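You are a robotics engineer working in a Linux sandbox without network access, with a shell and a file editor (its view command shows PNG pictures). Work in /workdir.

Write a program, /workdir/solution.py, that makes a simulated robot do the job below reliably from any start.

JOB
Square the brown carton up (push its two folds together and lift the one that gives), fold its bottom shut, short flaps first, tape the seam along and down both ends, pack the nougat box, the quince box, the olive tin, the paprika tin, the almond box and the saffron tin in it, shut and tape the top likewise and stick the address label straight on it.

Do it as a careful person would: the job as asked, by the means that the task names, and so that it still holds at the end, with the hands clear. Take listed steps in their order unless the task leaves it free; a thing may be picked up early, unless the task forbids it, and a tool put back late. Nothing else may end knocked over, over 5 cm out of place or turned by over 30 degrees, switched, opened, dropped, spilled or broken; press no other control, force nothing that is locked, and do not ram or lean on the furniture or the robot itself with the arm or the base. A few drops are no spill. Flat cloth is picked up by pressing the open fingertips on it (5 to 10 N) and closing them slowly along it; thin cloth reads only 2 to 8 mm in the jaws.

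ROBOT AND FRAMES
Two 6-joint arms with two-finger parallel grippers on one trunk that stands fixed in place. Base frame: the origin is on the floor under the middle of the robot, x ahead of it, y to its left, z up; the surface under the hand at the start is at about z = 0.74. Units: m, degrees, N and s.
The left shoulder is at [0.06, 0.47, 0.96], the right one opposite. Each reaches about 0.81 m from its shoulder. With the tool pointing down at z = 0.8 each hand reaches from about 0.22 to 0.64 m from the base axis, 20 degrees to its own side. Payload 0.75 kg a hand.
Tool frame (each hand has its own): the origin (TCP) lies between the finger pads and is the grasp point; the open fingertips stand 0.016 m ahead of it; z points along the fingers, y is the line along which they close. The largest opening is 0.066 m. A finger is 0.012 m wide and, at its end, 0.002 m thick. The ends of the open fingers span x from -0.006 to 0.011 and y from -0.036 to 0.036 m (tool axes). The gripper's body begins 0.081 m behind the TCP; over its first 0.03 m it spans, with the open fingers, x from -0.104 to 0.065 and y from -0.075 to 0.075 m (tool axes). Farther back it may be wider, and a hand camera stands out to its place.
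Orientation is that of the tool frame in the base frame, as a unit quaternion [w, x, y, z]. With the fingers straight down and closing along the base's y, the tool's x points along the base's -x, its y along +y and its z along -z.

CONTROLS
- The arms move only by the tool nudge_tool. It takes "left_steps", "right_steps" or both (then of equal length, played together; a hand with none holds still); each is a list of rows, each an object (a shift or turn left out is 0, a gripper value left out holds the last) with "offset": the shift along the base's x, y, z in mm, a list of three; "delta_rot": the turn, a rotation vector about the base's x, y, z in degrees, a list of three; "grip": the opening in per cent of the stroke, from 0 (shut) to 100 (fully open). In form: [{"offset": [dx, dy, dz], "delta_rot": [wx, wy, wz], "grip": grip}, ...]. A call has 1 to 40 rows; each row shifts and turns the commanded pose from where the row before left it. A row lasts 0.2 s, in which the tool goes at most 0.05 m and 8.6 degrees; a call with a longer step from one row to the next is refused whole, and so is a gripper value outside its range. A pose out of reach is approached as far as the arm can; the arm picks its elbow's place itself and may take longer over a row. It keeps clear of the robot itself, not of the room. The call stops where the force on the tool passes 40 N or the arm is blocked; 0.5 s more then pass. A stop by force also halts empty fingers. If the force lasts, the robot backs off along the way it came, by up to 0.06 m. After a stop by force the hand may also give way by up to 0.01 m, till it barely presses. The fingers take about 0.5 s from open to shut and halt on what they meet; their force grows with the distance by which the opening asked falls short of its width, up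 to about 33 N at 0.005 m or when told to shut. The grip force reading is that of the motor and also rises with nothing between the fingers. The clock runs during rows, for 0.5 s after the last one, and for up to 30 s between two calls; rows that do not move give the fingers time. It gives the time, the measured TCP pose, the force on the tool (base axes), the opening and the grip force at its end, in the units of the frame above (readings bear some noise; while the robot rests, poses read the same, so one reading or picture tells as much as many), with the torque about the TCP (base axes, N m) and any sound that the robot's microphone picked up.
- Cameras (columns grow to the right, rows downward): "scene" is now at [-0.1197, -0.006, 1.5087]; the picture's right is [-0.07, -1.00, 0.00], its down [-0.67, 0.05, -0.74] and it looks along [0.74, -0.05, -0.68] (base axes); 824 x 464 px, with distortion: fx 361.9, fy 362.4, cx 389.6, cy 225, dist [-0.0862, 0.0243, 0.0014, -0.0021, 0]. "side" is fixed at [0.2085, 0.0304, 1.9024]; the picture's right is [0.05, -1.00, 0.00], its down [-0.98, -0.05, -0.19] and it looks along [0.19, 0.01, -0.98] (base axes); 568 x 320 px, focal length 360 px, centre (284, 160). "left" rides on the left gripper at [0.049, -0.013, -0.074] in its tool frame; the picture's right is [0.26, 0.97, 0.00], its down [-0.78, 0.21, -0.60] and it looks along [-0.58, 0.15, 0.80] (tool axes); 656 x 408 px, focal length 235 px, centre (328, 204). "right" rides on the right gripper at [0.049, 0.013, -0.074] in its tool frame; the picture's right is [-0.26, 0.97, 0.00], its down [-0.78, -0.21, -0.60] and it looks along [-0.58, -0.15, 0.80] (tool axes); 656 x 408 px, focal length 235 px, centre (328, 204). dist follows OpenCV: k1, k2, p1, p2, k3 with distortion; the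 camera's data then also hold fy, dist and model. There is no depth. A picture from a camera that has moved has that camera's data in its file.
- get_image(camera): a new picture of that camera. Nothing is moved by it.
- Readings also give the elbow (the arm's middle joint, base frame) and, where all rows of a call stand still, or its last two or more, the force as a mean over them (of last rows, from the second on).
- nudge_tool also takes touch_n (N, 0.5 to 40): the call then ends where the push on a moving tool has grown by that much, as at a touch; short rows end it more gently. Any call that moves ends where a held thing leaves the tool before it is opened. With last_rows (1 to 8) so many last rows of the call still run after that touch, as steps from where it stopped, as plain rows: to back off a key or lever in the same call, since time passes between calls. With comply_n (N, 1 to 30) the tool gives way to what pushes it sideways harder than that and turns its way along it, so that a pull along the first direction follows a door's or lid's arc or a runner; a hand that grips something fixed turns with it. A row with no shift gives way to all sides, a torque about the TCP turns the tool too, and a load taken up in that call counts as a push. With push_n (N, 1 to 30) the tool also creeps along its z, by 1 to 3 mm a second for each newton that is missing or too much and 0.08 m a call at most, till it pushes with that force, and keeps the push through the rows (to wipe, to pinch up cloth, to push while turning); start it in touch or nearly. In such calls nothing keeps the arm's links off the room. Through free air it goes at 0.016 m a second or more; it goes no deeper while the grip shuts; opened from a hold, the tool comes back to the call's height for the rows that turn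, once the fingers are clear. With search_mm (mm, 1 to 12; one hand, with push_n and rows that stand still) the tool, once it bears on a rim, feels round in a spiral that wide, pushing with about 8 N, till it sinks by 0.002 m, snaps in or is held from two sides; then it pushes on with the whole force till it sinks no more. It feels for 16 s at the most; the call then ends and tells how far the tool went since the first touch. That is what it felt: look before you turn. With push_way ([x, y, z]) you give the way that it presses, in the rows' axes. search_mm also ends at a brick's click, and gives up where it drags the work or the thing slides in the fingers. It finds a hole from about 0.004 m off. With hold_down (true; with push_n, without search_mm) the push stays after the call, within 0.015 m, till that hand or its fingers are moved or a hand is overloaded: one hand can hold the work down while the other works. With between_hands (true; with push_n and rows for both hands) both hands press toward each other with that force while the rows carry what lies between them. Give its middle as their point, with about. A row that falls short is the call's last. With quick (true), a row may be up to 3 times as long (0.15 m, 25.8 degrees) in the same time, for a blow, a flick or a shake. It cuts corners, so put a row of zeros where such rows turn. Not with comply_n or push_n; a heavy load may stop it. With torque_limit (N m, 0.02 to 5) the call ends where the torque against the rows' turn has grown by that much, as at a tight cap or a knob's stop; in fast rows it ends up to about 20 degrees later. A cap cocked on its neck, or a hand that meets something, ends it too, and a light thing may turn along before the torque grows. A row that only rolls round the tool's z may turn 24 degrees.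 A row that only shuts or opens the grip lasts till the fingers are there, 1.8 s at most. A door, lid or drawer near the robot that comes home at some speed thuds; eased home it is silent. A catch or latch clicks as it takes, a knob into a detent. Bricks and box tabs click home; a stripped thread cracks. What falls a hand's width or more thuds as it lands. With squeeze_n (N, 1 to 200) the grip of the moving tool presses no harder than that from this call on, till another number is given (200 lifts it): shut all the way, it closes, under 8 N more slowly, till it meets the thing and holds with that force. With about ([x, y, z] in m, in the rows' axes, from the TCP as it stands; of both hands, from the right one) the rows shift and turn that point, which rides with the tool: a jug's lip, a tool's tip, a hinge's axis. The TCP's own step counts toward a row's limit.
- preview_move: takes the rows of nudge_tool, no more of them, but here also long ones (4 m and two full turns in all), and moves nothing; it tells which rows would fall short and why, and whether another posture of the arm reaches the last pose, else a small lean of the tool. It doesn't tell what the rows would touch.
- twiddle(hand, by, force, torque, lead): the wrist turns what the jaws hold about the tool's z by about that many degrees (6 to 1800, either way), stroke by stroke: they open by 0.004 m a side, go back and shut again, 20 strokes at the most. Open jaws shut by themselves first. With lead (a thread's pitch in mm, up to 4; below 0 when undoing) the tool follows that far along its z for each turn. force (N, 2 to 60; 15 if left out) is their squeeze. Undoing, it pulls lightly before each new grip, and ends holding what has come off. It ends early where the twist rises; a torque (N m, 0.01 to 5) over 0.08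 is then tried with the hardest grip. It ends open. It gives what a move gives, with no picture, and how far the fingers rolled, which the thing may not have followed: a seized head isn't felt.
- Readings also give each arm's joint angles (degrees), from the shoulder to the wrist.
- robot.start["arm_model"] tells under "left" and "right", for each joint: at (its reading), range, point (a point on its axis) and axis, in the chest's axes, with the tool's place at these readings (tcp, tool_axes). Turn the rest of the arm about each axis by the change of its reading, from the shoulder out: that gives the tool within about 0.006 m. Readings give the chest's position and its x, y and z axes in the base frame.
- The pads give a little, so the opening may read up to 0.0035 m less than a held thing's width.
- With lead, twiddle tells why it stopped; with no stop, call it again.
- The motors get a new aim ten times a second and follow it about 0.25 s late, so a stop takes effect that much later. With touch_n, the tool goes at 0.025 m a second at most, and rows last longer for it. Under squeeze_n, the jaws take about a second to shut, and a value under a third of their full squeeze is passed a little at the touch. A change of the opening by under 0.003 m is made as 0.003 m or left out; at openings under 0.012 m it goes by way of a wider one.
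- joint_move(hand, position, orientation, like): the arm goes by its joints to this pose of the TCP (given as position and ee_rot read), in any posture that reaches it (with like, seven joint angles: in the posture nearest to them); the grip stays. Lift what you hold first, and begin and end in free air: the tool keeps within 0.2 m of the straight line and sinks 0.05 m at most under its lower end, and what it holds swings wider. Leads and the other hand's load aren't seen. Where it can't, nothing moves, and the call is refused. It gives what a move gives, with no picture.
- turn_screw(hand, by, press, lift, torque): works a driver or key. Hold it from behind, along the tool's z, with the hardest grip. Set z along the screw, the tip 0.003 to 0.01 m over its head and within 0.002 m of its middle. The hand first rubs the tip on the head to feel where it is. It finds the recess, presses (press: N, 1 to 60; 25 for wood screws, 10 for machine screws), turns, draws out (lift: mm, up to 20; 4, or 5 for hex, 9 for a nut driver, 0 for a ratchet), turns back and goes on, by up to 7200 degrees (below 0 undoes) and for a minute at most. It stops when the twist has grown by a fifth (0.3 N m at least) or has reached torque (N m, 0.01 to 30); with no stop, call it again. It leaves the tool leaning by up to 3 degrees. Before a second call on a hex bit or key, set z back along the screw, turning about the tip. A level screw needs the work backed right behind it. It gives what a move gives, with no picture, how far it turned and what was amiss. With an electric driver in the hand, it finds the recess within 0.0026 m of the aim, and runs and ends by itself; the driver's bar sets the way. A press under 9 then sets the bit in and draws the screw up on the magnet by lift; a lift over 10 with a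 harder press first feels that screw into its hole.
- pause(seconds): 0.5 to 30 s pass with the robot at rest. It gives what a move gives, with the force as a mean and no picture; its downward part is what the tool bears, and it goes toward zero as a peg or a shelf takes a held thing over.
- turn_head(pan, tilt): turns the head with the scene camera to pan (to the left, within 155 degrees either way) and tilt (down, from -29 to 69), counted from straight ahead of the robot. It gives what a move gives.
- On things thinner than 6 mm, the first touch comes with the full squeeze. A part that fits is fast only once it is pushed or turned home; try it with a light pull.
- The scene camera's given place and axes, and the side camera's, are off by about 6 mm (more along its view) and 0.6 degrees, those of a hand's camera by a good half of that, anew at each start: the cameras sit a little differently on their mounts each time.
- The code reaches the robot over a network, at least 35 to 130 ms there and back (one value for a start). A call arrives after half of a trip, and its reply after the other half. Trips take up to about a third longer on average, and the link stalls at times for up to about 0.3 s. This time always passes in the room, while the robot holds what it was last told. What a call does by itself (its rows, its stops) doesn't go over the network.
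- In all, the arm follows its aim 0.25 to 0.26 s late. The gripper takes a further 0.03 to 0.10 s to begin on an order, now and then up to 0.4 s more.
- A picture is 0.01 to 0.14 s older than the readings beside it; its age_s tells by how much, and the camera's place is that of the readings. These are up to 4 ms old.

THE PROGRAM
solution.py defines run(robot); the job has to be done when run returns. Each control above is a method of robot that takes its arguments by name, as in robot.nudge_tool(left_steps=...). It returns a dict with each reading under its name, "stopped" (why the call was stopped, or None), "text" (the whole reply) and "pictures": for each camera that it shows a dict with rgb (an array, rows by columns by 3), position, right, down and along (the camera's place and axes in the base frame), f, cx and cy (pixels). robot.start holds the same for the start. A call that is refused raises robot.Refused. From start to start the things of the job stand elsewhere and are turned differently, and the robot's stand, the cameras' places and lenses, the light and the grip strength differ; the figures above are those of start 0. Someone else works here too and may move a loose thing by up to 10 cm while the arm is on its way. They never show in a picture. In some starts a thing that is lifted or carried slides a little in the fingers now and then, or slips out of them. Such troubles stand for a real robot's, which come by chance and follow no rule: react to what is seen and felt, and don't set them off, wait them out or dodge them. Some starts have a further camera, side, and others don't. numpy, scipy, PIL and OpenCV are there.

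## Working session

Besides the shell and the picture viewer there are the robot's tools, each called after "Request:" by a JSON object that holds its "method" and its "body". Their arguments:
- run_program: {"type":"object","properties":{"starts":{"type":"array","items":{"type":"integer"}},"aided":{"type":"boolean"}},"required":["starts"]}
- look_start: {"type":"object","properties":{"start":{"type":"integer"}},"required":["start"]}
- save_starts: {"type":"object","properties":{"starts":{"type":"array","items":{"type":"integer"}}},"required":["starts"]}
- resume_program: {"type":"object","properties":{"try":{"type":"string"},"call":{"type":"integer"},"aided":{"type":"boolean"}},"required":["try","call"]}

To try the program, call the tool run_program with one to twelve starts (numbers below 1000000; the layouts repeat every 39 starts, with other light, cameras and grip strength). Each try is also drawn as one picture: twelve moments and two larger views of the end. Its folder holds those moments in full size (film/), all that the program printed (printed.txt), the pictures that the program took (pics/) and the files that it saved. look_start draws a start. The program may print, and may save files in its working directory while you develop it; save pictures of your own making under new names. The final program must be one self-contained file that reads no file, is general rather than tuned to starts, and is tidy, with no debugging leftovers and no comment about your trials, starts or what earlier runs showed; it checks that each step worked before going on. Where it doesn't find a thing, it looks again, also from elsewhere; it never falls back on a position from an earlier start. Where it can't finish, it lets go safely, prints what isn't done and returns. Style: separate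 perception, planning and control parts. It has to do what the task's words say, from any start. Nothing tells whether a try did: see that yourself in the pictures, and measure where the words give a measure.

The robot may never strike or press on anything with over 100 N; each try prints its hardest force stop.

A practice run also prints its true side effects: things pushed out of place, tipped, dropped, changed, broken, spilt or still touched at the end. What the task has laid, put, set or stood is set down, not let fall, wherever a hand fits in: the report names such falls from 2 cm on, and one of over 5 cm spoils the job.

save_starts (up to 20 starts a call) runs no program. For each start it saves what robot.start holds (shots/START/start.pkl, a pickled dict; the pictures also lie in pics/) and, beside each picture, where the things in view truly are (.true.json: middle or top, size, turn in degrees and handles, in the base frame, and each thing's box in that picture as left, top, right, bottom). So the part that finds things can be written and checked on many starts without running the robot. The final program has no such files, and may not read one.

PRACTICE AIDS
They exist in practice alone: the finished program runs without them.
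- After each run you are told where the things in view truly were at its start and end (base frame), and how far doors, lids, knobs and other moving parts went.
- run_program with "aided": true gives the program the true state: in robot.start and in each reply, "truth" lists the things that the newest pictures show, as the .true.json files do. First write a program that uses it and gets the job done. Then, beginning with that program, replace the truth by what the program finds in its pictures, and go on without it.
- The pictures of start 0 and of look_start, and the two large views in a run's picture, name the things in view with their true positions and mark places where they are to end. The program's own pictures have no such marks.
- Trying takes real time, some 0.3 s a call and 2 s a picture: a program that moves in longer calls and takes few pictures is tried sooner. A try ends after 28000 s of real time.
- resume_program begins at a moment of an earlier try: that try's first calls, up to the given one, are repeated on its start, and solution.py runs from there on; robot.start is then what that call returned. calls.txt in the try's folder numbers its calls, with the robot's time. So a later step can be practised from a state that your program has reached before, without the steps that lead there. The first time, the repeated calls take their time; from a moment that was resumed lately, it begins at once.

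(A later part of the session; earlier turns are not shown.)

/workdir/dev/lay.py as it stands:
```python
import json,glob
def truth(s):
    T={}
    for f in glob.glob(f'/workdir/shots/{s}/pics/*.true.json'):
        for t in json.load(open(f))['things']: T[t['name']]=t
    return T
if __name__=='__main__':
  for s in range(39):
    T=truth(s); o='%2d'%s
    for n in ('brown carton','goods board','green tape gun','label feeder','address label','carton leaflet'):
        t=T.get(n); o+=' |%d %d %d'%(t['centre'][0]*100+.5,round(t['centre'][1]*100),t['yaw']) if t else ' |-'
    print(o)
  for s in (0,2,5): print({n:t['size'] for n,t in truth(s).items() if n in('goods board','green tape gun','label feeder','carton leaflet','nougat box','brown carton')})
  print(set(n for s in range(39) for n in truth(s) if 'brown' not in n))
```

```bash
cd /workdir && ls && wc -l src/*.py dev/*.py tmp/steps.py && cat src/a_base.py
```

```text
__pycache__
dev
pics
runs
shots
solution.py
src
start0
tmp
  221 src/a_base.py
  271 src/b_vision.py
  199 src/c_things.py
  246 src/d_ctrl.py
   13 dev/ana.py
   59 dev/calfit.py
   27 dev/camfit.py
   12 dev/crop.py
   95 dev/dbg.py
   36 dev/kin.py
   14 dev/lay.py
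   35 dev/lib0.py
   85 dev/lib1.py
   43 dev/mock.py
   13 dev/mont.py
    5 dev/st.py
   19 dev/top.py
   36 dev/vis0.py
   25 dev/vz.py
  264 tmp/steps.py
 1718 total
"""Squares a flat carton up, shuts and tapes it, packs it, and labels it, with two soft arms."""
import itertools

import cv2
import numpy as np
from scipy.ndimage import map_coordinates
from scipy.optimize import least_squares
from scipy.spatial.transform import Rotation

# ======================================================================================
# Geometry and the arms' kinematics (metres and degrees)
# ======================================================================================

X, Y, Z = np.eye(3)
HANDS = ("left", "right")


class Failure(Exception):
    """A step cannot be done."""


def vec(*values):
    return np.array(values, float)


def norm(v):
    return float(np.linalg.norm(v))


def unit(v):
    return np.asarray(v, float) / max(norm(v), 1e-12)


def cross(a, b):
    return vec(a[1] * b[2] - a[2] * b[1], a[2] * b[0] - a[0] * b[2], a[0] * b[1] - a[1] * b[0])


def cosd(a):
    return np.cos(np.radians(a))


def sind(a):
    return np.sin(np.radians(a))


def atan2d(y, x):
    return np.degrees(np.arctan2(y, x))


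def wrap(a, period=360.0):
    return (a + period / 2) % period - period / 2


def heading(yaw):
    return vec(cosd(yaw), sind(yaw), 0)


def rot_x(a):
    c, s = cosd(a), sind(a)
    return np.array([[1, 0, 0], [0, c, -s], [0, s, c]])


def rot_y(a):
    c, s = cosd(a), sind(a)
    return np.array([[c, 0, s], [0, 1, 0], [-s, 0, c]])


def rot_z(a):
    c, s = cosd(a), sind(a)
    return np.array([[c, -s, 0], [s, c, 0], [0, 0, 1]])


def from_rotvec(w):
    return Rotation.from_rotvec(np.radians(w)).as_matrix()


def to_rotvec(R):
    return np.degrees(Rotation.from_matrix(R).as_rotvec())


def rot(axis, angle):
    return from_rotvec(unit(axis) * angle)


def frame(z, y=None, x=None):
    """Axes with this z, and with y or x as near as can be to the one given."""
    z = unit(z)
    if y is not None:
        y = unit(y - z * (y @ z))
        return np.column_stack([cross(y, z), y, z])
    x = unit(x - z * (x @ z))
    return np.column_stack([x, cross(z, x), z])


class Pose:
    """A place p and axes R."""

    def __init__(self, p, R):
        self.p, self.R = np.asarray(p, float), R

    def __matmul__(self, other):
        if isinstance(other, Pose):
            return Pose(self.p + self.R @ other.p, self.R @ other.R)
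        return np.asarray(other, float) @ self.R.T + self.p

    def __add__(self, shift):
        return Pose(self.p + shift, self.R)

    def __sub__(self, shift):
        return Pose(self.p - shift, self.R)

    def inverse(self):
        return Pose(-self.R.T @ self.p, self.R.T)

    def turned(self, R, about):
        return Pose(about + R @ (self.p - about), R @ self.R)

    def gap(self, other):
        return norm(other.p - self.p), norm(to_rotvec(other.R @ self.R.T))

    def towards(self, other, part):
        turn = from_rotvec(to_rotvec(other.R @ self.R.T) * part)
        return Pose(self.p + (other.p - self.p) * part, turn @ self.R)


UPPER_ARM, FOREARM, HAND_LENGTH, ELBOW_SKEW = 0.3058, 0.300, 0.1997, 11.28
SHOULDER = {"left": vec(0.06, 0.47, 0.96), "right": vec(0.06, -0.47, 0.96)}
MIRROR = {"left": -1, "right": 1}
JOINT_RANGE = np.array([[-175, 175], [-104, 70], [2, 178], [-175, 175], [-105, 126], [-175, 175]], float)
WRIST_TO_TOOL = np.array([[0, 0, 1], [0, 1, 0], [-1, 0, 0]], float)
TIP = 0.016
DOWN = frame(-Z, y=Y)


def arm_chain(hand, q):
    """The tool's pose, the elbow, the wrist and the six joint axes."""
    m = MIRROR[hand]
    R1 = rot_z(m * q[0])
    R2 = R1 @ rot_y(q[1] + ELBOW_SKEW - 90)
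    R3 = R2 @ rot_y(q[2] - ELBOW_SKEW)
    R4 = R3 @ rot_x(m * q[3])
    R6 = R4 @ rot_y(q[4]) @ rot_x(m * q[5])
    elbow = SHOULDER[hand] + R2[:, 0] * UPPER_ARM
    wrist = elbow + R3[:, 0] * FOREARM
    axes = np.array([m * Z, R1[:, 1], R1[:, 1], m * R3[:, 0], R4[:, 1], m * R6[:, 0]])
    return Pose(wrist + R6[:, 0] * HAND_LENGTH, R6 @ WRIST_TO_TOOL), elbow, wrist, axes


def forward(hand, q):
    return arm_chain(hand, q)[0]


def inverse(hand, pose, near=None):
    """Joint angles for a pose (elbow up), continuing from `near`; None out of reach."""
    m = MIRROR[hand]
    d = pose.p - pose.R[:, 2] * HAND_LENGTH - SHOULDER[hand]
    span = norm(d)
    if not 0.1 < span < UPPER_ARM + FOREARM - 1e-4:
        return None
    swing = atan2d(d[1], d[0])
    bend = np.degrees(np.arccos((span ** 2 - UPPER_ARM ** 2 - FOREARM ** 2) / (2 * UPPER_ARM * FOREARM)))
    rise = atan2d(d[2], np.hypot(d[0], d[1])) + atan2d(FOREARM * sind(bend), UPPER_ARM + FOREARM * cosd(bend))
    M = (rot_z(swing) @ rot_y(bend - rise)).T @ pose.R @ WRIST_TO_TOOL.T
    q = vec(m * swing, 90 - rise - ELBOW_SKEW, bend + ELBOW_SKEW, m * atan2d(M[1, 0], -M[2, 0]),
            np.degrees(np.arccos(np.clip(M[0, 0], -1, 1))), m * atan2d(M[0, 1], M[0, 2]))
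    if near is None:
        return q
    flipped = q * vec(1, 1, 1, 1, -1, 1) + vec(0, 0, 0, 180, 0, 180)
    return min((near + wrap(c - near) for c in (q, flipped)), key=lambda c: norm(c - near))


def flip(q):
    """The wrist's other posture for the same pose."""
    return wrap(q * vec(1, 1, 1, 1, -1, 1) + vec(0, 0, 0, 180, 0, 180))


def joint_path(hand, start, end):
    """Even steps by the joints."""
    marks = [forward(hand, start + (end - start) * k / 4) for k in range(5)]
    longest = max(max(np.array(m.gap(n)) / (0.036, 6.5)) for m, n in zip(marks, marks[1:]))
    count = int(np.ceil(max(4 * longest, np.abs(end - start).max() / 9, 1e-6)))
    return [start + (end - start) * (k + 1) / count for k in range(count)]


def joint_margin(q):
    if q is None:
        return -99.0
    return float(np.minimum(q - JOINT_RANGE[:, 0], JOINT_RANGE[:, 1] - q).min())


def at_tips(point, R, ahead=TIP):
    """The tool's pose that has the middle between the fingertips at this point."""
    return Pose(point - R[:, 2] * ahead, R)


def hand_balls(opening):
    """The hand as balls (x, y, z, radius) in the tool's axes."""
    fingers = [(0.0025, side * (opening / 2 + 0.7 * r - 0.004), z, r) for side in (-1, 1)
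               for z, r in zip(np.linspace(0.009, -0.066, 8), np.linspace(0.008, 0.023, 8))]
    rail = [(0, y, -0.1, 0.027) for y in (-0.055, -0.025, 0.025, 0.055)]
    cameras = [(-0.078, 0, -0.105, 0.032), (-0.04, 0, -0.12, 0.022), (0.048, 0, -0.095, 0.021)]
    return np.array(fingers + rail + cameras + [(0, 0, -0.135, 0.038), (0, 0, -0.175, 0.036)])


def arm_balls(hand, q, opening):
    tool, elbow, wrist, _ = arm_chain(hand, q)
    balls = hand_balls(opening)
    links = np.r_[np.linspace(wrist, elbow, 8), np.linspace(elbow, SHOULDER[hand], 7)[1:]]
    return np.r_[np.c_[tool @ balls[:, :3], balls[:, 3]], np.c_[links, np.full(len(links), 0.045)]]


HAND_HULL = np.array([(x, y, z) for x in (-0.104, 0.065) for y in (-0.075, 0.075) for z in (-0.081, -0.111)]
                     + [(x, y, z) for x in (-0.03, 0.03) for y in (-0.03, 0.03) for z in (-0.16, -0.23)]
                     + [(0, y, TIP) for y in (-0.036, 0.036)])
PLATFORM_FRONT, PLATFORM_TOP = 0.185, 0.83


def platform_clearance(pose):
    """How far the hand keeps from the platform that the arms stand on."""
    hull = pose @ HAND_HULL
    return float(np.maximum(hull[:, 0] - PLATFORM_FRONT, hull[:, 2] - PLATFORM_TOP).min())
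```

```bash
cd /workdir && cat src/b_vision.py src/c_things.py dev/vz.py tmp/t.py
```

```text
# ======================================================================================
# Perception: pictures, and fitting boxes and cylinders to what they show
# ======================================================================================

TABLE = 0.74


def ramp(value, zero, one):
    return np.clip((value - zero) / (one - zero), 0, 1)


def sample(image, uv):
    """The picture's values at places given as rows by columns by 2; zero outside it."""
    uv = np.clip(uv, -99, 9999).astype(np.float32)
    return cv2.remap(image, uv[..., 0], uv[..., 1], cv2.INTER_LINEAR)


def disc(radius):
    return cv2.getStructuringElement(cv2.MORPH_ELLIPSE, (2 * int(radius) + 1,) * 2)


class View:
    """A picture, balanced on the white table, and the place of its camera."""

    def __init__(self, name, picture):
        self.name = name
        self.told = Pose(picture["position"], frame(picture["along"], x=np.array(picture["right"], float)))
        self.pose = self.told
        self.joints = None
        self.focal = vec(picture["f"], picture.get("fy", picture["f"]))
        self.centre = vec(picture["cx"], picture["cy"]) - 0.5
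        self.distortion = np.array(picture.get("dist", np.zeros(5)), float)
        self.rgb = picture["rgb"].astype(np.float32)
        self.clear = np.ones(self.rgb.shape[:2], np.float32)
        self.rgb /= self.white()
        r, g, b = cv2.split(cv2.GaussianBlur(self.rgb, (0, 0), 0.7))
        self.value = np.maximum(np.maximum(r, g), b)
        self.saturation = (self.value - np.minimum(np.minimum(r, g), b)) / (self.value + 0.03)
        self.hue = atan2d((g - b) * 0.866, r - (g + b) / 2)

    def white(self):
        table = np.stack(np.meshgrid(np.linspace(0.3, 0.6, 30), np.linspace(-0.6, 0.6, 90), [TABLE]), -1)[:, :, 0]
        for pixels in (sample(self.rgb, self.project(table)).reshape(-1, 3), self.rgb[::4, ::4].reshape(-1, 3)):
            pixels = pixels[pixels.min(1) > np.maximum(0.8 * pixels.max(1), 110)]
            if len(pixels) > 100:
                bluish = pixels[:, 2] / pixels[:, 0]
                pixels = pixels[bluish >= np.percentile(bluish, 30)]
                return np.median(pixels[pixels.min(1) >= np.median(pixels.min(1))], 0)
        return np.float32(215)

    def project(self, points, pose=None):
        local = (pose or self.pose).inverse() @ points
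        flat = local[..., :2] / np.maximum(local[..., 2:], 1e-3)
        if self.distortion.any():
            k1, k2, p1, p2, _ = self.distortion
            square = np.minimum((flat ** 2).sum(-1, keepdims=True), 4)
            skew = 2 * (flat @ (p2, p1))[..., None]
            flat = flat * (1 + k1 * square + k2 * square ** 2 + skew) + square * (p2, p1)
        return flat * self.focal + self.centre

    def hide(self, balls):
        """Marks where the robot, given as balls (x, y, z, radius), is in the picture."""
        height, width = self.clear.shape
        uv = np.stack(np.meshgrid(np.arange(1.5, width, 4), np.arange(1.5, height, 4)), -1)
        flat = cv2.undistortPoints(((uv - self.centre) / self.focal).reshape(-1, 1, 2), np.eye(3), self.distortion)
        rays = np.c_[flat[:, 0], np.ones(len(flat))]
        rays /= np.linalg.norm(rays, axis=1, keepdims=True)
        middles = self.pose.inverse() @ balls[:, :3]
        grazing = (middles ** 2).sum(1) - balls[:, 3] ** 2
        hit = (rays @ middles[grazing > 0].T > np.sqrt(grazing[grazing > 0])).any(1)
        self.clear = cv2.resize(np.float32(~hit).reshape(uv.shape[:2]), (width, height))

    def tint(self, hue, width, least, most=2.0):
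        """How well each pixel has this hue, and a saturation between least and most."""
        return np.float32(ramp(np.abs(wrap(self.hue - hue)), width + 5, width - 1)
                          * ramp(self.saturation, least - 0.05, least + 0.05)
                          * ramp(self.saturation, most + 0.05, most - 0.05))

    def on_plane(self, image, middle, radius, cell):
        """The picture as seen from above on the level plane through middle: x along rows, y down."""
        steps = np.arange(-round(radius / cell), round(radius / cell) + 1) * cell
        uv = self.project(np.stack(np.meshgrid(steps, steps, [0]), -1)[:, :, 0] + middle)
        return sample(image, uv) * sample(self.clear, uv)


class Box:
    """A box with these half sizes."""
    CORNERS = np.array(list(itertools.product((-1, 1), repeat=3)), float)
    EDGES = [(np.eye(3)[a], np.eye(3)[(a + 1) % 3] * i, np.eye(3)[(a + 2) % 3] * j)
             for a in range(3) for i in (-1, 1) for j in (-1, 1)]

    def __init__(self, pose, half):
        self.pose, self.half = pose, np.array(half, float)

    def corners(self):
        return self.pose @ (self.CORNERS * self.half)

    def edges(self, eye, step):
        """In its own axes, for an eye there: points on the edges in sight, their direction, and the way out."""
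        found = [np.zeros((0, 9))]
        for along, one, other in self.EDGES:
            facing = sum(eye @ side > abs(self.half @ side) for side in (one, other))
            count = int(2 * (self.half @ along) / step)
            if count and (facing == 1 or facing == 2 and self.half.min() > 0.004):
                middle = (one + other) * self.half
                out = unit(cross(along, middle - eye) if facing == 1 else one + other)
                points = middle + np.outer((np.arange(count) + 0.5) / count * 2 - 1, along * self.half)
                found.append(np.c_[points, np.tile(np.r_[along, out * np.sign(out @ middle)], (count, 1))])
        return np.split(np.concatenate(found), 3, axis=1)

    def blocks(self, eye, points, beyond=False):
        """Which rays from the eye meet it before their point (or, with beyond, anywhere)."""
        start, way = (eye - self.pose.p) @ self.pose.R, (points - eye) @ self.pose.R + 1e-12
        near, far = (-self.half - start) / way, (self.half - start) / way
        enters, leaves = np.minimum(near, far).max(1), np.maximum(near, far).min(1)
        return (enters < leaves) & (leaves > 0) & (beyond | (enters < 1))

    def distance(self, points):
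        outside = np.abs(self.pose.inverse() @ points) - self.half
        return np.linalg.norm(np.maximum(outside, 0), axis=-1) + np.minimum(outside.max(-1), 0)


class Cylinder(Box):
    """A cylinder about its z."""
    CORNERS = np.array([(cosd(a), sind(a), z) for a in range(0, 360, 20) for z in (-1, 1)])

    def __init__(self, pose, radius, half_height):
        super().__init__(pose, (radius, radius, half_height))

    def edges(self, eye, step):
        radius, _, height = self.half
        angles = np.linspace(0, 360, max(8, int(2 * np.pi * radius / step)), endpoint=False)
        out = np.c_[cosd(angles), sind(angles), 0 * angles]
        found = []
        for end in (-1, 1):
            rim, along = out * radius + Z * end * height, np.cross(Z, out)
            way = np.cross(along, rim - eye)
            way *= np.sign((way * rim).sum(1, keepdims=True)) / np.linalg.norm(way, axis=1, keepdims=True)
            found.append(np.c_[rim, along, way][(end * eye[2] > height) | (out @ eye > radius)])
            grazing = np.degrees(np.arccos(radius / max(norm(eye[:2]), radius)))
            side = heading(atan2d(eye[1], eye[0]) + end * grazing)
            found += [np.r_[side * radius + Z * z, Z, side][None] for z in np.arange(step - height, height, step)]
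        return np.split(np.concatenate(found), 3, axis=1)

    def blocks(self, eye, points, beyond=False):
        start, way = (eye - self.pose.p) @ self.pose.R, (points - eye) @ self.pose.R + 1e-12
        square = (way[:, :2] ** 2).sum(1)
        nearest = -(way[:, :2] @ start[:2]) / square
        chord = np.sqrt(np.maximum(nearest ** 2 - (start[:2] @ start[:2] - self.half[0] ** 2) / square, 0))
        low, high = np.sort([(-self.half[2] - start[2]) / way[:, 2], (self.half[2] - start[2]) / way[:, 2]], axis=0)
        enters, leaves = np.maximum(low, nearest - chord), np.minimum(high, nearest + chord)
        return (enters < leaves) & (leaves > 0) & (beyond | (enters < 1))

    def distance(self, points):
        local = self.pose.inverse() @ points
        outside = np.stack([np.linalg.norm(local[..., :2], axis=-1), np.abs(local[..., 2])], -1) - self.half[1:]
        return np.linalg.norm(np.maximum(outside, 0), axis=-1) + np.minimum(outside.max(-1), 0)


class Outline:
    """Points on the edges of some parts that a view should show, and the edges found near them."""

    def __init__(self, parts, view, only=None, screens=()):
        eye, rows = view.pose.p, []
        for i in range(len(parts)) if only is None else only:
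            pose = parts[i].pose
            local, along, out = parts[i].edges(pose.inverse() @ eye, max(4 * norm(pose.p - eye) / view.focal[0], 0.003))
            rows.append(np.c_[np.full(len(local), i), local, pose @ local, along @ pose.R.T, out @ pose.R.T])
        index, local, points, along, out = np.split(np.concatenate(rows), [1, 4, 7, 10], axis=1)
        uv = view.project(points)
        tangent = view.project(points + along * 1e-4) - uv
        normal = tangent[:, ::-1] * (1, -1) / (np.linalg.norm(tangent, axis=1, keepdims=True) + 1e-12)
        normal *= np.sign(((view.project(points + out * 1e-4) - uv) * normal).sum(1, keepdims=True))
        keep = (points - eye) @ view.pose.R[:, 2] > 0.02
        if len(uv):
            keep &= sample(view.clear, uv[None])[0] > 0.99
        keep &= ~np.any([part.blocks(eye, points + out * 0.0012) for part in [*parts, *screens]], axis=0)
        self.view, self.index, self.local = view, index[keep, 0].astype(int), local[keep]
        self.uv, self.normal = uv[keep], normal[keep]
        self.rim = ~np.any([part.blocks(eye, (points + out * 0.003)[keep], True) for part in parts], axis=0)
        self.offset, self.strength = np.zeros((2, keep.sum()))

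    def search(self, reach, tint=None):
        """Seeks within reach pixels across each edge: on the rim for the end of the tint, else for any step."""
        if not len(self.uv):
            return self
        steps = np.arange(-reach - 3, reach + 4)
        across = self.uv[:, None] + self.normal[:, None] * steps[:, None]
        lines = [across + self.normal[:, None, ::-1] * (side, -side) for side in (-1.3, 0, 1.3)]
        colour = sum(sample(self.view.rgb, line) for line in lines) / 3

        def step_in(values):
            return (values[:, 4:-2] + values[:, 5:-1] - values[:, 2:-4] - values[:, 1:-5]) / 2

        change = step_in(colour)
        strength = np.linalg.norm(change, axis=2) / (colour[:, 3:-3].mean(2) + 0.25) * 2.5
        if tint is not None:
            fading = -step_in(sum(sample(tint, line) for line in lines) / 3)
            strength = np.where(self.rim[:, None], fading * (1 + 0.2 * np.tanh(strength)), strength * (reach <= 4))
            change = change - 0.85 * change.mean(2, keepdims=True) * self.rim[:, None, None]
        strength = strength * (sample(self.view.clear, across)[:, 3:-3] > 0.99)
        best = (strength * (1 - 0.35 * np.abs(steps[3:-3]) / (reach + 1))).argmax(1)
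        rows = np.arange(len(best))
        window = colour[rows[:, None], best[:, None] + np.arange(7)]
        slope = np.maximum(np.einsum("nsc,nc->ns", np.diff(window, axis=1), change[rows, best]), 0) ** 2 + 1e-12
        self.offset = best - reach + slope @ np.arange(-2.5, 3) / slope.sum(1)
        self.strength = np.minimum(strength[rows, best], 1)
        return self

    def misses(self, parts, pose=None):
        """How many pixels each point, as these parts have it, lies off the edge found for it."""
        axes, places = np.array([part.pose.R for part in parts]), np.array([part.pose.p for part in parts])
        points = places[self.index] + np.einsum("nij,nj->ni", axes[self.index], self.local)
        return ((self.view.project(points, pose) - self.uv) * self.normal).sum(1) - self.offset


def fit(model, guess, spread, views, tint=None, reaches=(10, 6, 3, 2), cameras=None, screens=(), prior=None):
    """Adjusts the numbers of a model till its edges lie on those in the views.

    model turns the numbers into parts, cameras (if given) into the views' poses; spread tells how
    far each may be off. Returns them and the share of the rim that was found where it should be.
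    """
    x, spread = np.array(guess, float), np.array(spread, float)
    prior = x.copy() if prior is None else prior
    tints = [tint and tint(view) for view in views]

    def misses(x):
        parts, poses = model(x), cameras(x) if cameras else [None] * len(views)
        return np.concatenate([outline.misses(parts, pose) for outline, pose in zip(outlines, poses)])

    for reach in reaches:
        for view, pose in zip(views, cameras(x) if cameras else ()):
            view.pose = pose
        outlines = [Outline(model(x), view, screens=screens).search(reach, t) for view, t in zip(views, tints)]
        trust = ramp(np.concatenate([outline.strength for outline in outlines]), 0.15, 0.5)
        left = misses(x)
        slopes = np.array([(misses(x + d * 1e-3) - left) / 1e-3 for d in np.diag(spread)]).T
        move = np.zeros(len(x))
        for scale in np.linspace(max(reach / 2, 0.7), max(reach / 6, 0.7), 6):
            weighted = slopes.T * trust / (1 + ((left + slopes @ move) / scale) ** 2) / (4 + scale ** 2)
            move = -np.linalg.solve(weighted @ slopes + np.eye(len(x)), weighted @ left + (x - prior) / spread)
        x = x + move * spread
    rim = np.concatenate([outline.rim for outline in outlines])
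    found = rim & (trust > 0.3) & (np.abs(misses(x)) < 1.5)
    return x, found.sum() / max(rim.sum(), 20)


def match(view, likeness, model, middle, radius, yaws, cell=0.003):
    """Seeks a thing within radius of middle, by its likeness in each pixel.

    model turns (x, y, yaw) into parts. Returns the best (x, y, yaw) and its score, 1 at best.
    """
    eye, shadows = view.pose.p, []
    for yaw in yaws:
        rays = [part.corners() - eye for part in model(vec(*middle[:2], yaw))]
        shadows.append([(eye + r * (middle[2] - eye[2]) / np.minimum(r[:, 2:], -0.02) - middle)[:, :2] for r in rays])
    border = 0.012
    half = int(np.ceil((max(np.abs(s).max() for shadow in shadows for s in shadow) + border) / cell)) + 1
    seen = view.on_plane(2 * likeness - 1, middle, (round(radius / cell) + half) * cell, cell)
    best = (-9.0, None)
    for yaw, shadow in zip(yaws, shadows):
        inside = np.zeros((2 * half + 1,) * 2, np.float32)
        for points in shadow:
            cv2.fillConvexPoly(inside, cv2.convexHull(np.int32((points / cell + half) * 16)), 1, shift=4)
        ring = cv2.dilate(inside, disc(border / cell)) - inside
        scores = cv2.matchTemplate(seen, 0.6 * inside / inside.sum() - 0.4 * ring / ring.sum(), cv2.TM_CCORR)
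        _, score, _, place = cv2.minMaxLoc(scores)
        if score > best[0]:
            best = (score, vec(*(middle[:2] + (np.array(place) - len(scores) // 2) * cell), yaw))
    return best[1], best[0]

# ======================================================================================
# Perception: the things of the job
# ======================================================================================

LYING, ON_FLAPS, UPRIGHT = "lying", "on its flaps", "upright"
LENGTH, WIDTH, HEIGHT, CARD, FLAP = 0.21, 0.14, 0.096, 0.004, 0.071
FAR, LEFT, NEAR, RIGHT = range(4)


def brown(view):
    return view.tint(32, 8, 0.24, 0.62)


class Carton:
    """The carton as a tube: x along its long walls, z toward the end that is being worked on.

    corner is the angle between the walls; flaps tells how far those of that end are folded in.
    """

    def __init__(self, x, y, yaw, corner, stance, flaps=(0, 0, 0, 0)):
        self.numbers, self.stance, self.flaps = vec(x, y, yaw, corner), stance, np.array(flaps, float)
        self.yaw, self.corner, self.u = yaw, corner, heading(yaw)
        self.w = cross(Z, self.u)
        if stance == LYING:
            self.pose = Pose(vec(x, y, TABLE + CARD + WIDTH / 2 * sind(corner)), frame(-self.w, x=self.u))
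        else:
            self.pose = Pose(vec(x, y, TABLE + HEIGHT / 2 + (FLAP if stance == ON_FLAPS else CARD / 2)), rot_z(yaw))
        self.middle = self.pose.p
        self.top = self.middle + Z * (HEIGHT + CARD) / 2

    def moved(self, numbers):
        return Carton(*numbers, *self.numbers[len(numbers):], self.stance, self.flaps)

    def with_flaps(self, flaps):
        return Carton(*self.numbers, self.stance, flaps)

    def wall(self, side):
        """The middle of a wall, with its y outward."""
        slant = heading(self.corner)
        centre, along = (slant * WIDTH / 2, X) if side % 2 else (X * LENGTH / 2, -slant)
        sign = 1 if side < 2 else -1
        out = cross(Z, along)
        return self.pose @ Pose(sign * (centre + out * CARD / 2), np.column_stack([sign * along, sign * out, Z]))

    def hinge(self, side, end=1):
        """The middle of a flap's crease, with its y outward and its z along the unfolded flap."""
        return self.wall(side) @ Pose(Z * end * (HEIGHT / 2 - (0 if side % 2 else CARD)), np.diag([end, 1.0, end]))

    def flap(self, side, angle, end=1):
        pose = self.hinge(side, end) @ Pose(np.zeros(3), rot_x(angle)) @ Pose(Z * (FLAP + 0.001) / 2, np.eye(3))
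        return Box(pose, ((LENGTH if side % 2 else WIDTH) / 2 - 0.0025, CARD / 2, (FLAP - 0.001) / 2))

    def parts(self):
        """The four flaps of the working end, the walls, and the other flaps."""
        return ([self.flap(side, self.flaps[side]) for side in range(4)]
                + [Box(self.wall(side), ((LENGTH if side % 2 else WIDTH) / 2, CARD / 2, HEIGHT / 2)) for side in range(4)]
                + [self.flap(side, 0, -1) for side in range(4) if self.stance != UPRIGHT])

    def model(self, numbers):
        return self.moved(numbers).parts()


def find_flat_carton(view):
    """The flat carton anywhere before the robot, and how sure that is."""
    flat = Carton(0.42, 0.05, 0, 2, LYING)
    rough, _ = match(view, brown(view), flat.model, flat.middle, 0.25, range(-180, 0, 6), 0.006)
    place, support = fit(flat.model, rough, (0.02, 0.02, 6), [view], brown, (8, 5, 3))

    def creases(carton):
        uv = view.project(carton.pose @ np.array([(-0.035 + dx, 0.004, z) for dx in (-0.012, -0.002, 0, 0.002, 0.012)
                                                  for z in (-0.1, -0.085, -0.07, 0.07, 0.085, 0.1)]))
        shade = np.median(sample(view.rgb.mean(2), uv.reshape(5, -1, 2)), axis=1)
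        return (shade[0] + shade[4]) / 2 - shade[1:4].min()

    return max((flat.moved(place + (0, 0, turn)) for turn in (0, 180)), key=creases), support


GOODS = {  # size, and hue, its tolerance and least saturation
    "nougat box": ((0.100, 0.042, 0.024), None),
    "quince box": ((0.066, 0.046, 0.034), (29, 8, 0.54)),
    "olive tin": ((0.066, 0.044, 0.030), (92, 20, 0.25)),
    "paprika tin": ((0.050, 0.036, 0.040), (3, 10, 0.45)),
    "almond box": ((0.060, 0.040, 0.036), (-145, 15, 0.35)),
    "saffron tin": ((0.042, 0.034, 0.024), (50, 7, 0.55)),
}
BOARD = vec(0.2, 0.3, 0.01)


def lying_box(size, foot):
    """The model of a box that stands level; a fourth number, if any, raises it."""
    return lambda x: [Box(Pose(vec(x[0], x[1], foot + size[2] / 2 + sum(x[3:])), rot_z(x[2])), np.array(size) / 2)]


def pale_wood(view):
    return view.tint(41, 7, 0.12, 0.31)


def lettered_cream(view):
    """Pale, with dark lettering near."""
    stroke = disc(max(2, 0.007 * view.focal[0] / (view.pose.p[2] - TABLE)))
    paper = cv2.morphologyEx(view.rgb, cv2.MORPH_CLOSE, stroke)
    light = paper.max(2)
    pale = ramp((light - paper.min(2)) / (light + 0.03), 0.19, 0.11) * ramp(light, 0.6, 0.8)
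    ink = ramp((paper - view.rgb).mean(2) / (light + 0.03), 0.08, 0.2) * cv2.erode(pale, disc(1))
    return np.float32(pale * ramp(cv2.blur(cv2.dilate(ink, stroke), (2 * len(stroke) - 1,) * 2), 0.05, 0.4))


def goods_tint(name):
    colour = GOODS[name][1]
    return colour and (lambda view: view.tint(*colour))


def find_goods(name, views, middle, radius, foot=TABLE + BOARD[2], screens=()):
    """One of the goods as a box, sought in the first view, and how sure that is."""
    size, tint = GOODS[name][0], goods_tint(name)
    model = lying_box(size, foot)
    sought = model if tint else lying_box((*size[:2], 0), foot + size[2])
    likeness, place = (tint or lettered_cream)(views[0]), middle[:2]
    for span in (radius, 0.02):
        place, score = match(views[0], likeness, sought, vec(*place[:2], foot + size[2]), span, range(0, 180, 6), 0.002)
    place, support = fit(model, place, (0.005, 0.005, 6), views, tint, (4, 3, 2), screens=screens)
    return model(place)[0], min(2 * score, support)


def find_board(view):
    model = lying_box(BOARD, TABLE)
    wares = np.max([goods_tint(name)(view) for name in GOODS if goods_tint(name)], axis=0)
    likeness = np.maximum(pale_wood(view), 0.8 * wares)
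    place, score = match(view, likeness, model, vec(0.48, 0.38, TABLE), 0.25, range(0, 180, 5), 0.005)
    place, _ = fit(model, place, (0.01, 0.01, 5), [view], pale_wood, (5, 3))
    return model(place)[0], score


ROLLER = 0.012
GUN_HEIGHT = TABLE + 0.029


def gun_parts(pose):
    """The hub, handle and roll of the tape gun: its origin is in the roller, x to the nose, y to the roll."""
    def at(*place):
        return pose @ Pose(vec(*place), np.eye(3))

    return [Cylinder(at(-0.115, 0.062, 0), 0.038, 0.026), Box(at(-0.233, 0.0355, 0), (0.06, 0.012, 0.016)),
            Cylinder(at(-0.115, 0.062, 0), 0.0525, 0.024)]


def lying_gun(x):
    """The gun's pose on the table, from the place of its middle."""
    return Pose(vec(x[0], x[1], GUN_HEIGHT), rot_z(x[2])) @ Pose(vec(0.14, -0.052, 0), np.eye(3))


def gun_green(view):
    return view.tint(145, 25, 0.22)


def gun_colours(view):
    return np.maximum(gun_green(view), view.tint(30, 9, 0.46))


def find_gun(views, middle, radius):
    def greens(x):
        hub, handle, _ = gun_parts(lying_gun(x))
        return [Cylinder(hub.pose + Z * hub.half[2], hub.half[0], 0), handle]

    place = middle
    for span, yaws in ((radius, range(-180, 180, 8)), (0.02, None)):
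        place, score = match(views[0], gun_green(views[0]), greens, vec(*place[:2], GUN_HEIGHT + 0.02), span,
                             yaws or place[2] + np.arange(-8, 9, 2))
    place, support = fit(lambda x: gun_parts(lying_gun(x)), place, (0.006, 0.006, 4), views, gun_colours, (4, 3, 2))
    return lying_gun(place), min(2 * score, support)


LABEL = vec(0.09, 0.06, 0)
LABEL_HEIGHT = TABLE + 0.075
FEEDER = vec(0.09, 0.11, 0.074)


def feeder_parts(x):
    """The label and the feeder under it, from the label's middle and the way into the feeder."""
    label = Pose(vec(x[0], x[1], LABEL_HEIGHT), rot_z(x[2]))
    return [Box(label, LABEL / 2), Box(label @ Pose(vec(0.038, 0, -0.038), np.eye(3)), FEEDER / 2)]


def dark(view):
    return np.float32(ramp(view.value, 0.68, 0.55) * ramp(np.abs(wrap(view.hue - 30)) + 99 * (view.saturation < 0.2), 40, 60))


def find_label(views, middle, radius):
    view = views[0]
    shade = dark(view)
    size = 0.075 * view.focal[0] / norm(view.pose.p - vec(*middle[:2], LABEL_HEIGHT))
    body = cv2.morphologyEx(shade * view.clear, cv2.MORPH_CLOSE, disc(size / 2))
    place, _ = match(view, body, lambda x: feeder_parts(x)[1:], vec(*middle[:2], LABEL_HEIGHT), radius, range(-80, 81, 8))
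    paper = np.float32(cv2.morphologyEx(ramp(view.value, 0.75, 0.9), cv2.MORPH_CLOSE, disc(size / 16)))
    place, score = match(view, paper, lambda x: feeder_parts(x)[:1], vec(*place[:2], LABEL_HEIGHT), 0.02,
                         place[2] + np.arange(-16, 17, 2), 0.002)
    place, support = fit(feeder_parts, place, (0.005, 0.005, 4), views, None, (4, 3, 2))
    return feeder_parts(place), min(2 * score, support)
"""offline helpers: from vz import *"""
import sys,glob,json,pickle,time
sys.path.insert(0,'/workdir/dev')
exec(''.join(open(f).read() for f in sorted(glob.glob('/workdir/src/[a-e]*.py'))))
from lay import truth
np.set_printoptions(precision=1,suppress=True,linewidth=200)
def mm(v): return (np.asarray(v)*1000).round().astype(int).tolist()
def load(f):
    p=json.load(open(f[:-4]+'.json')); p['rgb']=cv2.imread(f)[...,::-1]; return p
def draw(view,things,box=None,k=2,size=None,reach=0,tint=None):
    im=np.uint8(np.clip(view.rgb*215*(.6+.4*view.clear[...,None]),0,255))[...,::-1]; O=[Outline(p,view) for p in things]
    if box is None:
        uv=np.concatenate([o.uv for o in O]+[np.zeros((0,2))]); uv=uv if len(uv) else np.array([[0,0],[600,400.]]); c=(uv.min(0)+uv.max(0))/2; r=(uv.max(0)-uv.min(0))/2+8
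        s=np.array(size or (2*r*k)); r=s/2*max(2*r/s); box=np.r_[c-r,c+r]
    box=np.array(box,float); k=size[0]/(box[2]-box[0]) if size else k; size=size or tuple(int(x) for x in (box[2:]-box[:2])*k)
    im=cv2.warpAffine(np.ascontiguousarray(im),np.array([[k,0,-k*box[0]],[0,k,-k*box[1]]]),size,flags=cv2.INTER_CUBIC)
    for o in O:
        for u,r in zip(o.uv,o.rim): cv2.circle(im,tuple(((u-box[:2])*k).round().astype(int).tolist()),1,(255,0,255) if r else (255,255,0),-1)
    return im
def montage(ims,cols,out='/workdir/tmp/a.png',names=()):
    for im,n in zip(ims,names): cv2.putText(im,str(n),(3,14),0,.5,(0,0,255),1)
    ims=ims+[ims[0]*0]*(-len(ims)%cols); cv2.imwrite(out,np.vstack([np.hstack(ims[i:i+cols]) for i in range(0,len(ims),cols)]))
def shot(s,cam):
    st=pickle.load(open(f'/workdir/shots/{s}/start.pkl','rb')); v=View(cam,st['pictures'][cam])
    v.hide(np.concatenate([arm_balls(h,np.delete(st[h+'_joint angles'],2),.066) for h in HANDS])); return v
from vz import *
ims=[]
for s in range(39):
    t0=time.time(); v=shot(s,'scene'); T=truth(s); o='%2d'%s
    c,q=find_flat_carton(v); t=T.get('brown carton')
    o+=' C%.2f'%q+(' %s %d'%(mm((c.middle-c.u*.07-t['centre'])[:2]),wrap(c.yaw-t['yaw'])) if t else ' yaw %d'%wrap(c.yaw))
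    bd,q=find_board(v); t=T.get('goods board'); o+=' B%.2f'%q+(' %s %d'%(mm((bd.pose.p-t['centre'])[:2]),wrap(atan2d(*bd.pose.R[1::-1,0])-t['yaw'],180)) if t else '')
    G=[]
    for n in GOODS:
        g,q=find_goods(n,[v],bd.pose.p,.17); G.append([g]); t=T.get(n); e=norm((g.pose.p-t['centre'])[:2]) if t else 0; a=wrap(atan2d(*g.pose.R[1::-1,0])-t['yaw'],180) if t else 0
        if e>.022 or abs(a)>8 or q<.5: o+=' %s %.2f %d %d'%(n[:3],q,e*1000,a)
    g,q=find_gun([v],vec(.43,-.28,0),.22); o+=' G%.2f'%q
    l,q=find_label([v],vec(.44,-.45,0),.18); t=T['address label']; o+=' L%.2f %s %d'%(q,mm((l[0].pose.p-t['centre'])[:2]),wrap(atan2d(*l[0].pose.R[1::-1,0])-90-t['yaw']))
    if s<20: print(o,'%.1fs'%(time.time()-t0))
    if s in (2,5,33,35): ims.append(draw(v,[c.parts(),[bd],gun_parts(g),l]+G,size=(760,330)))
montage(ims,2)
```

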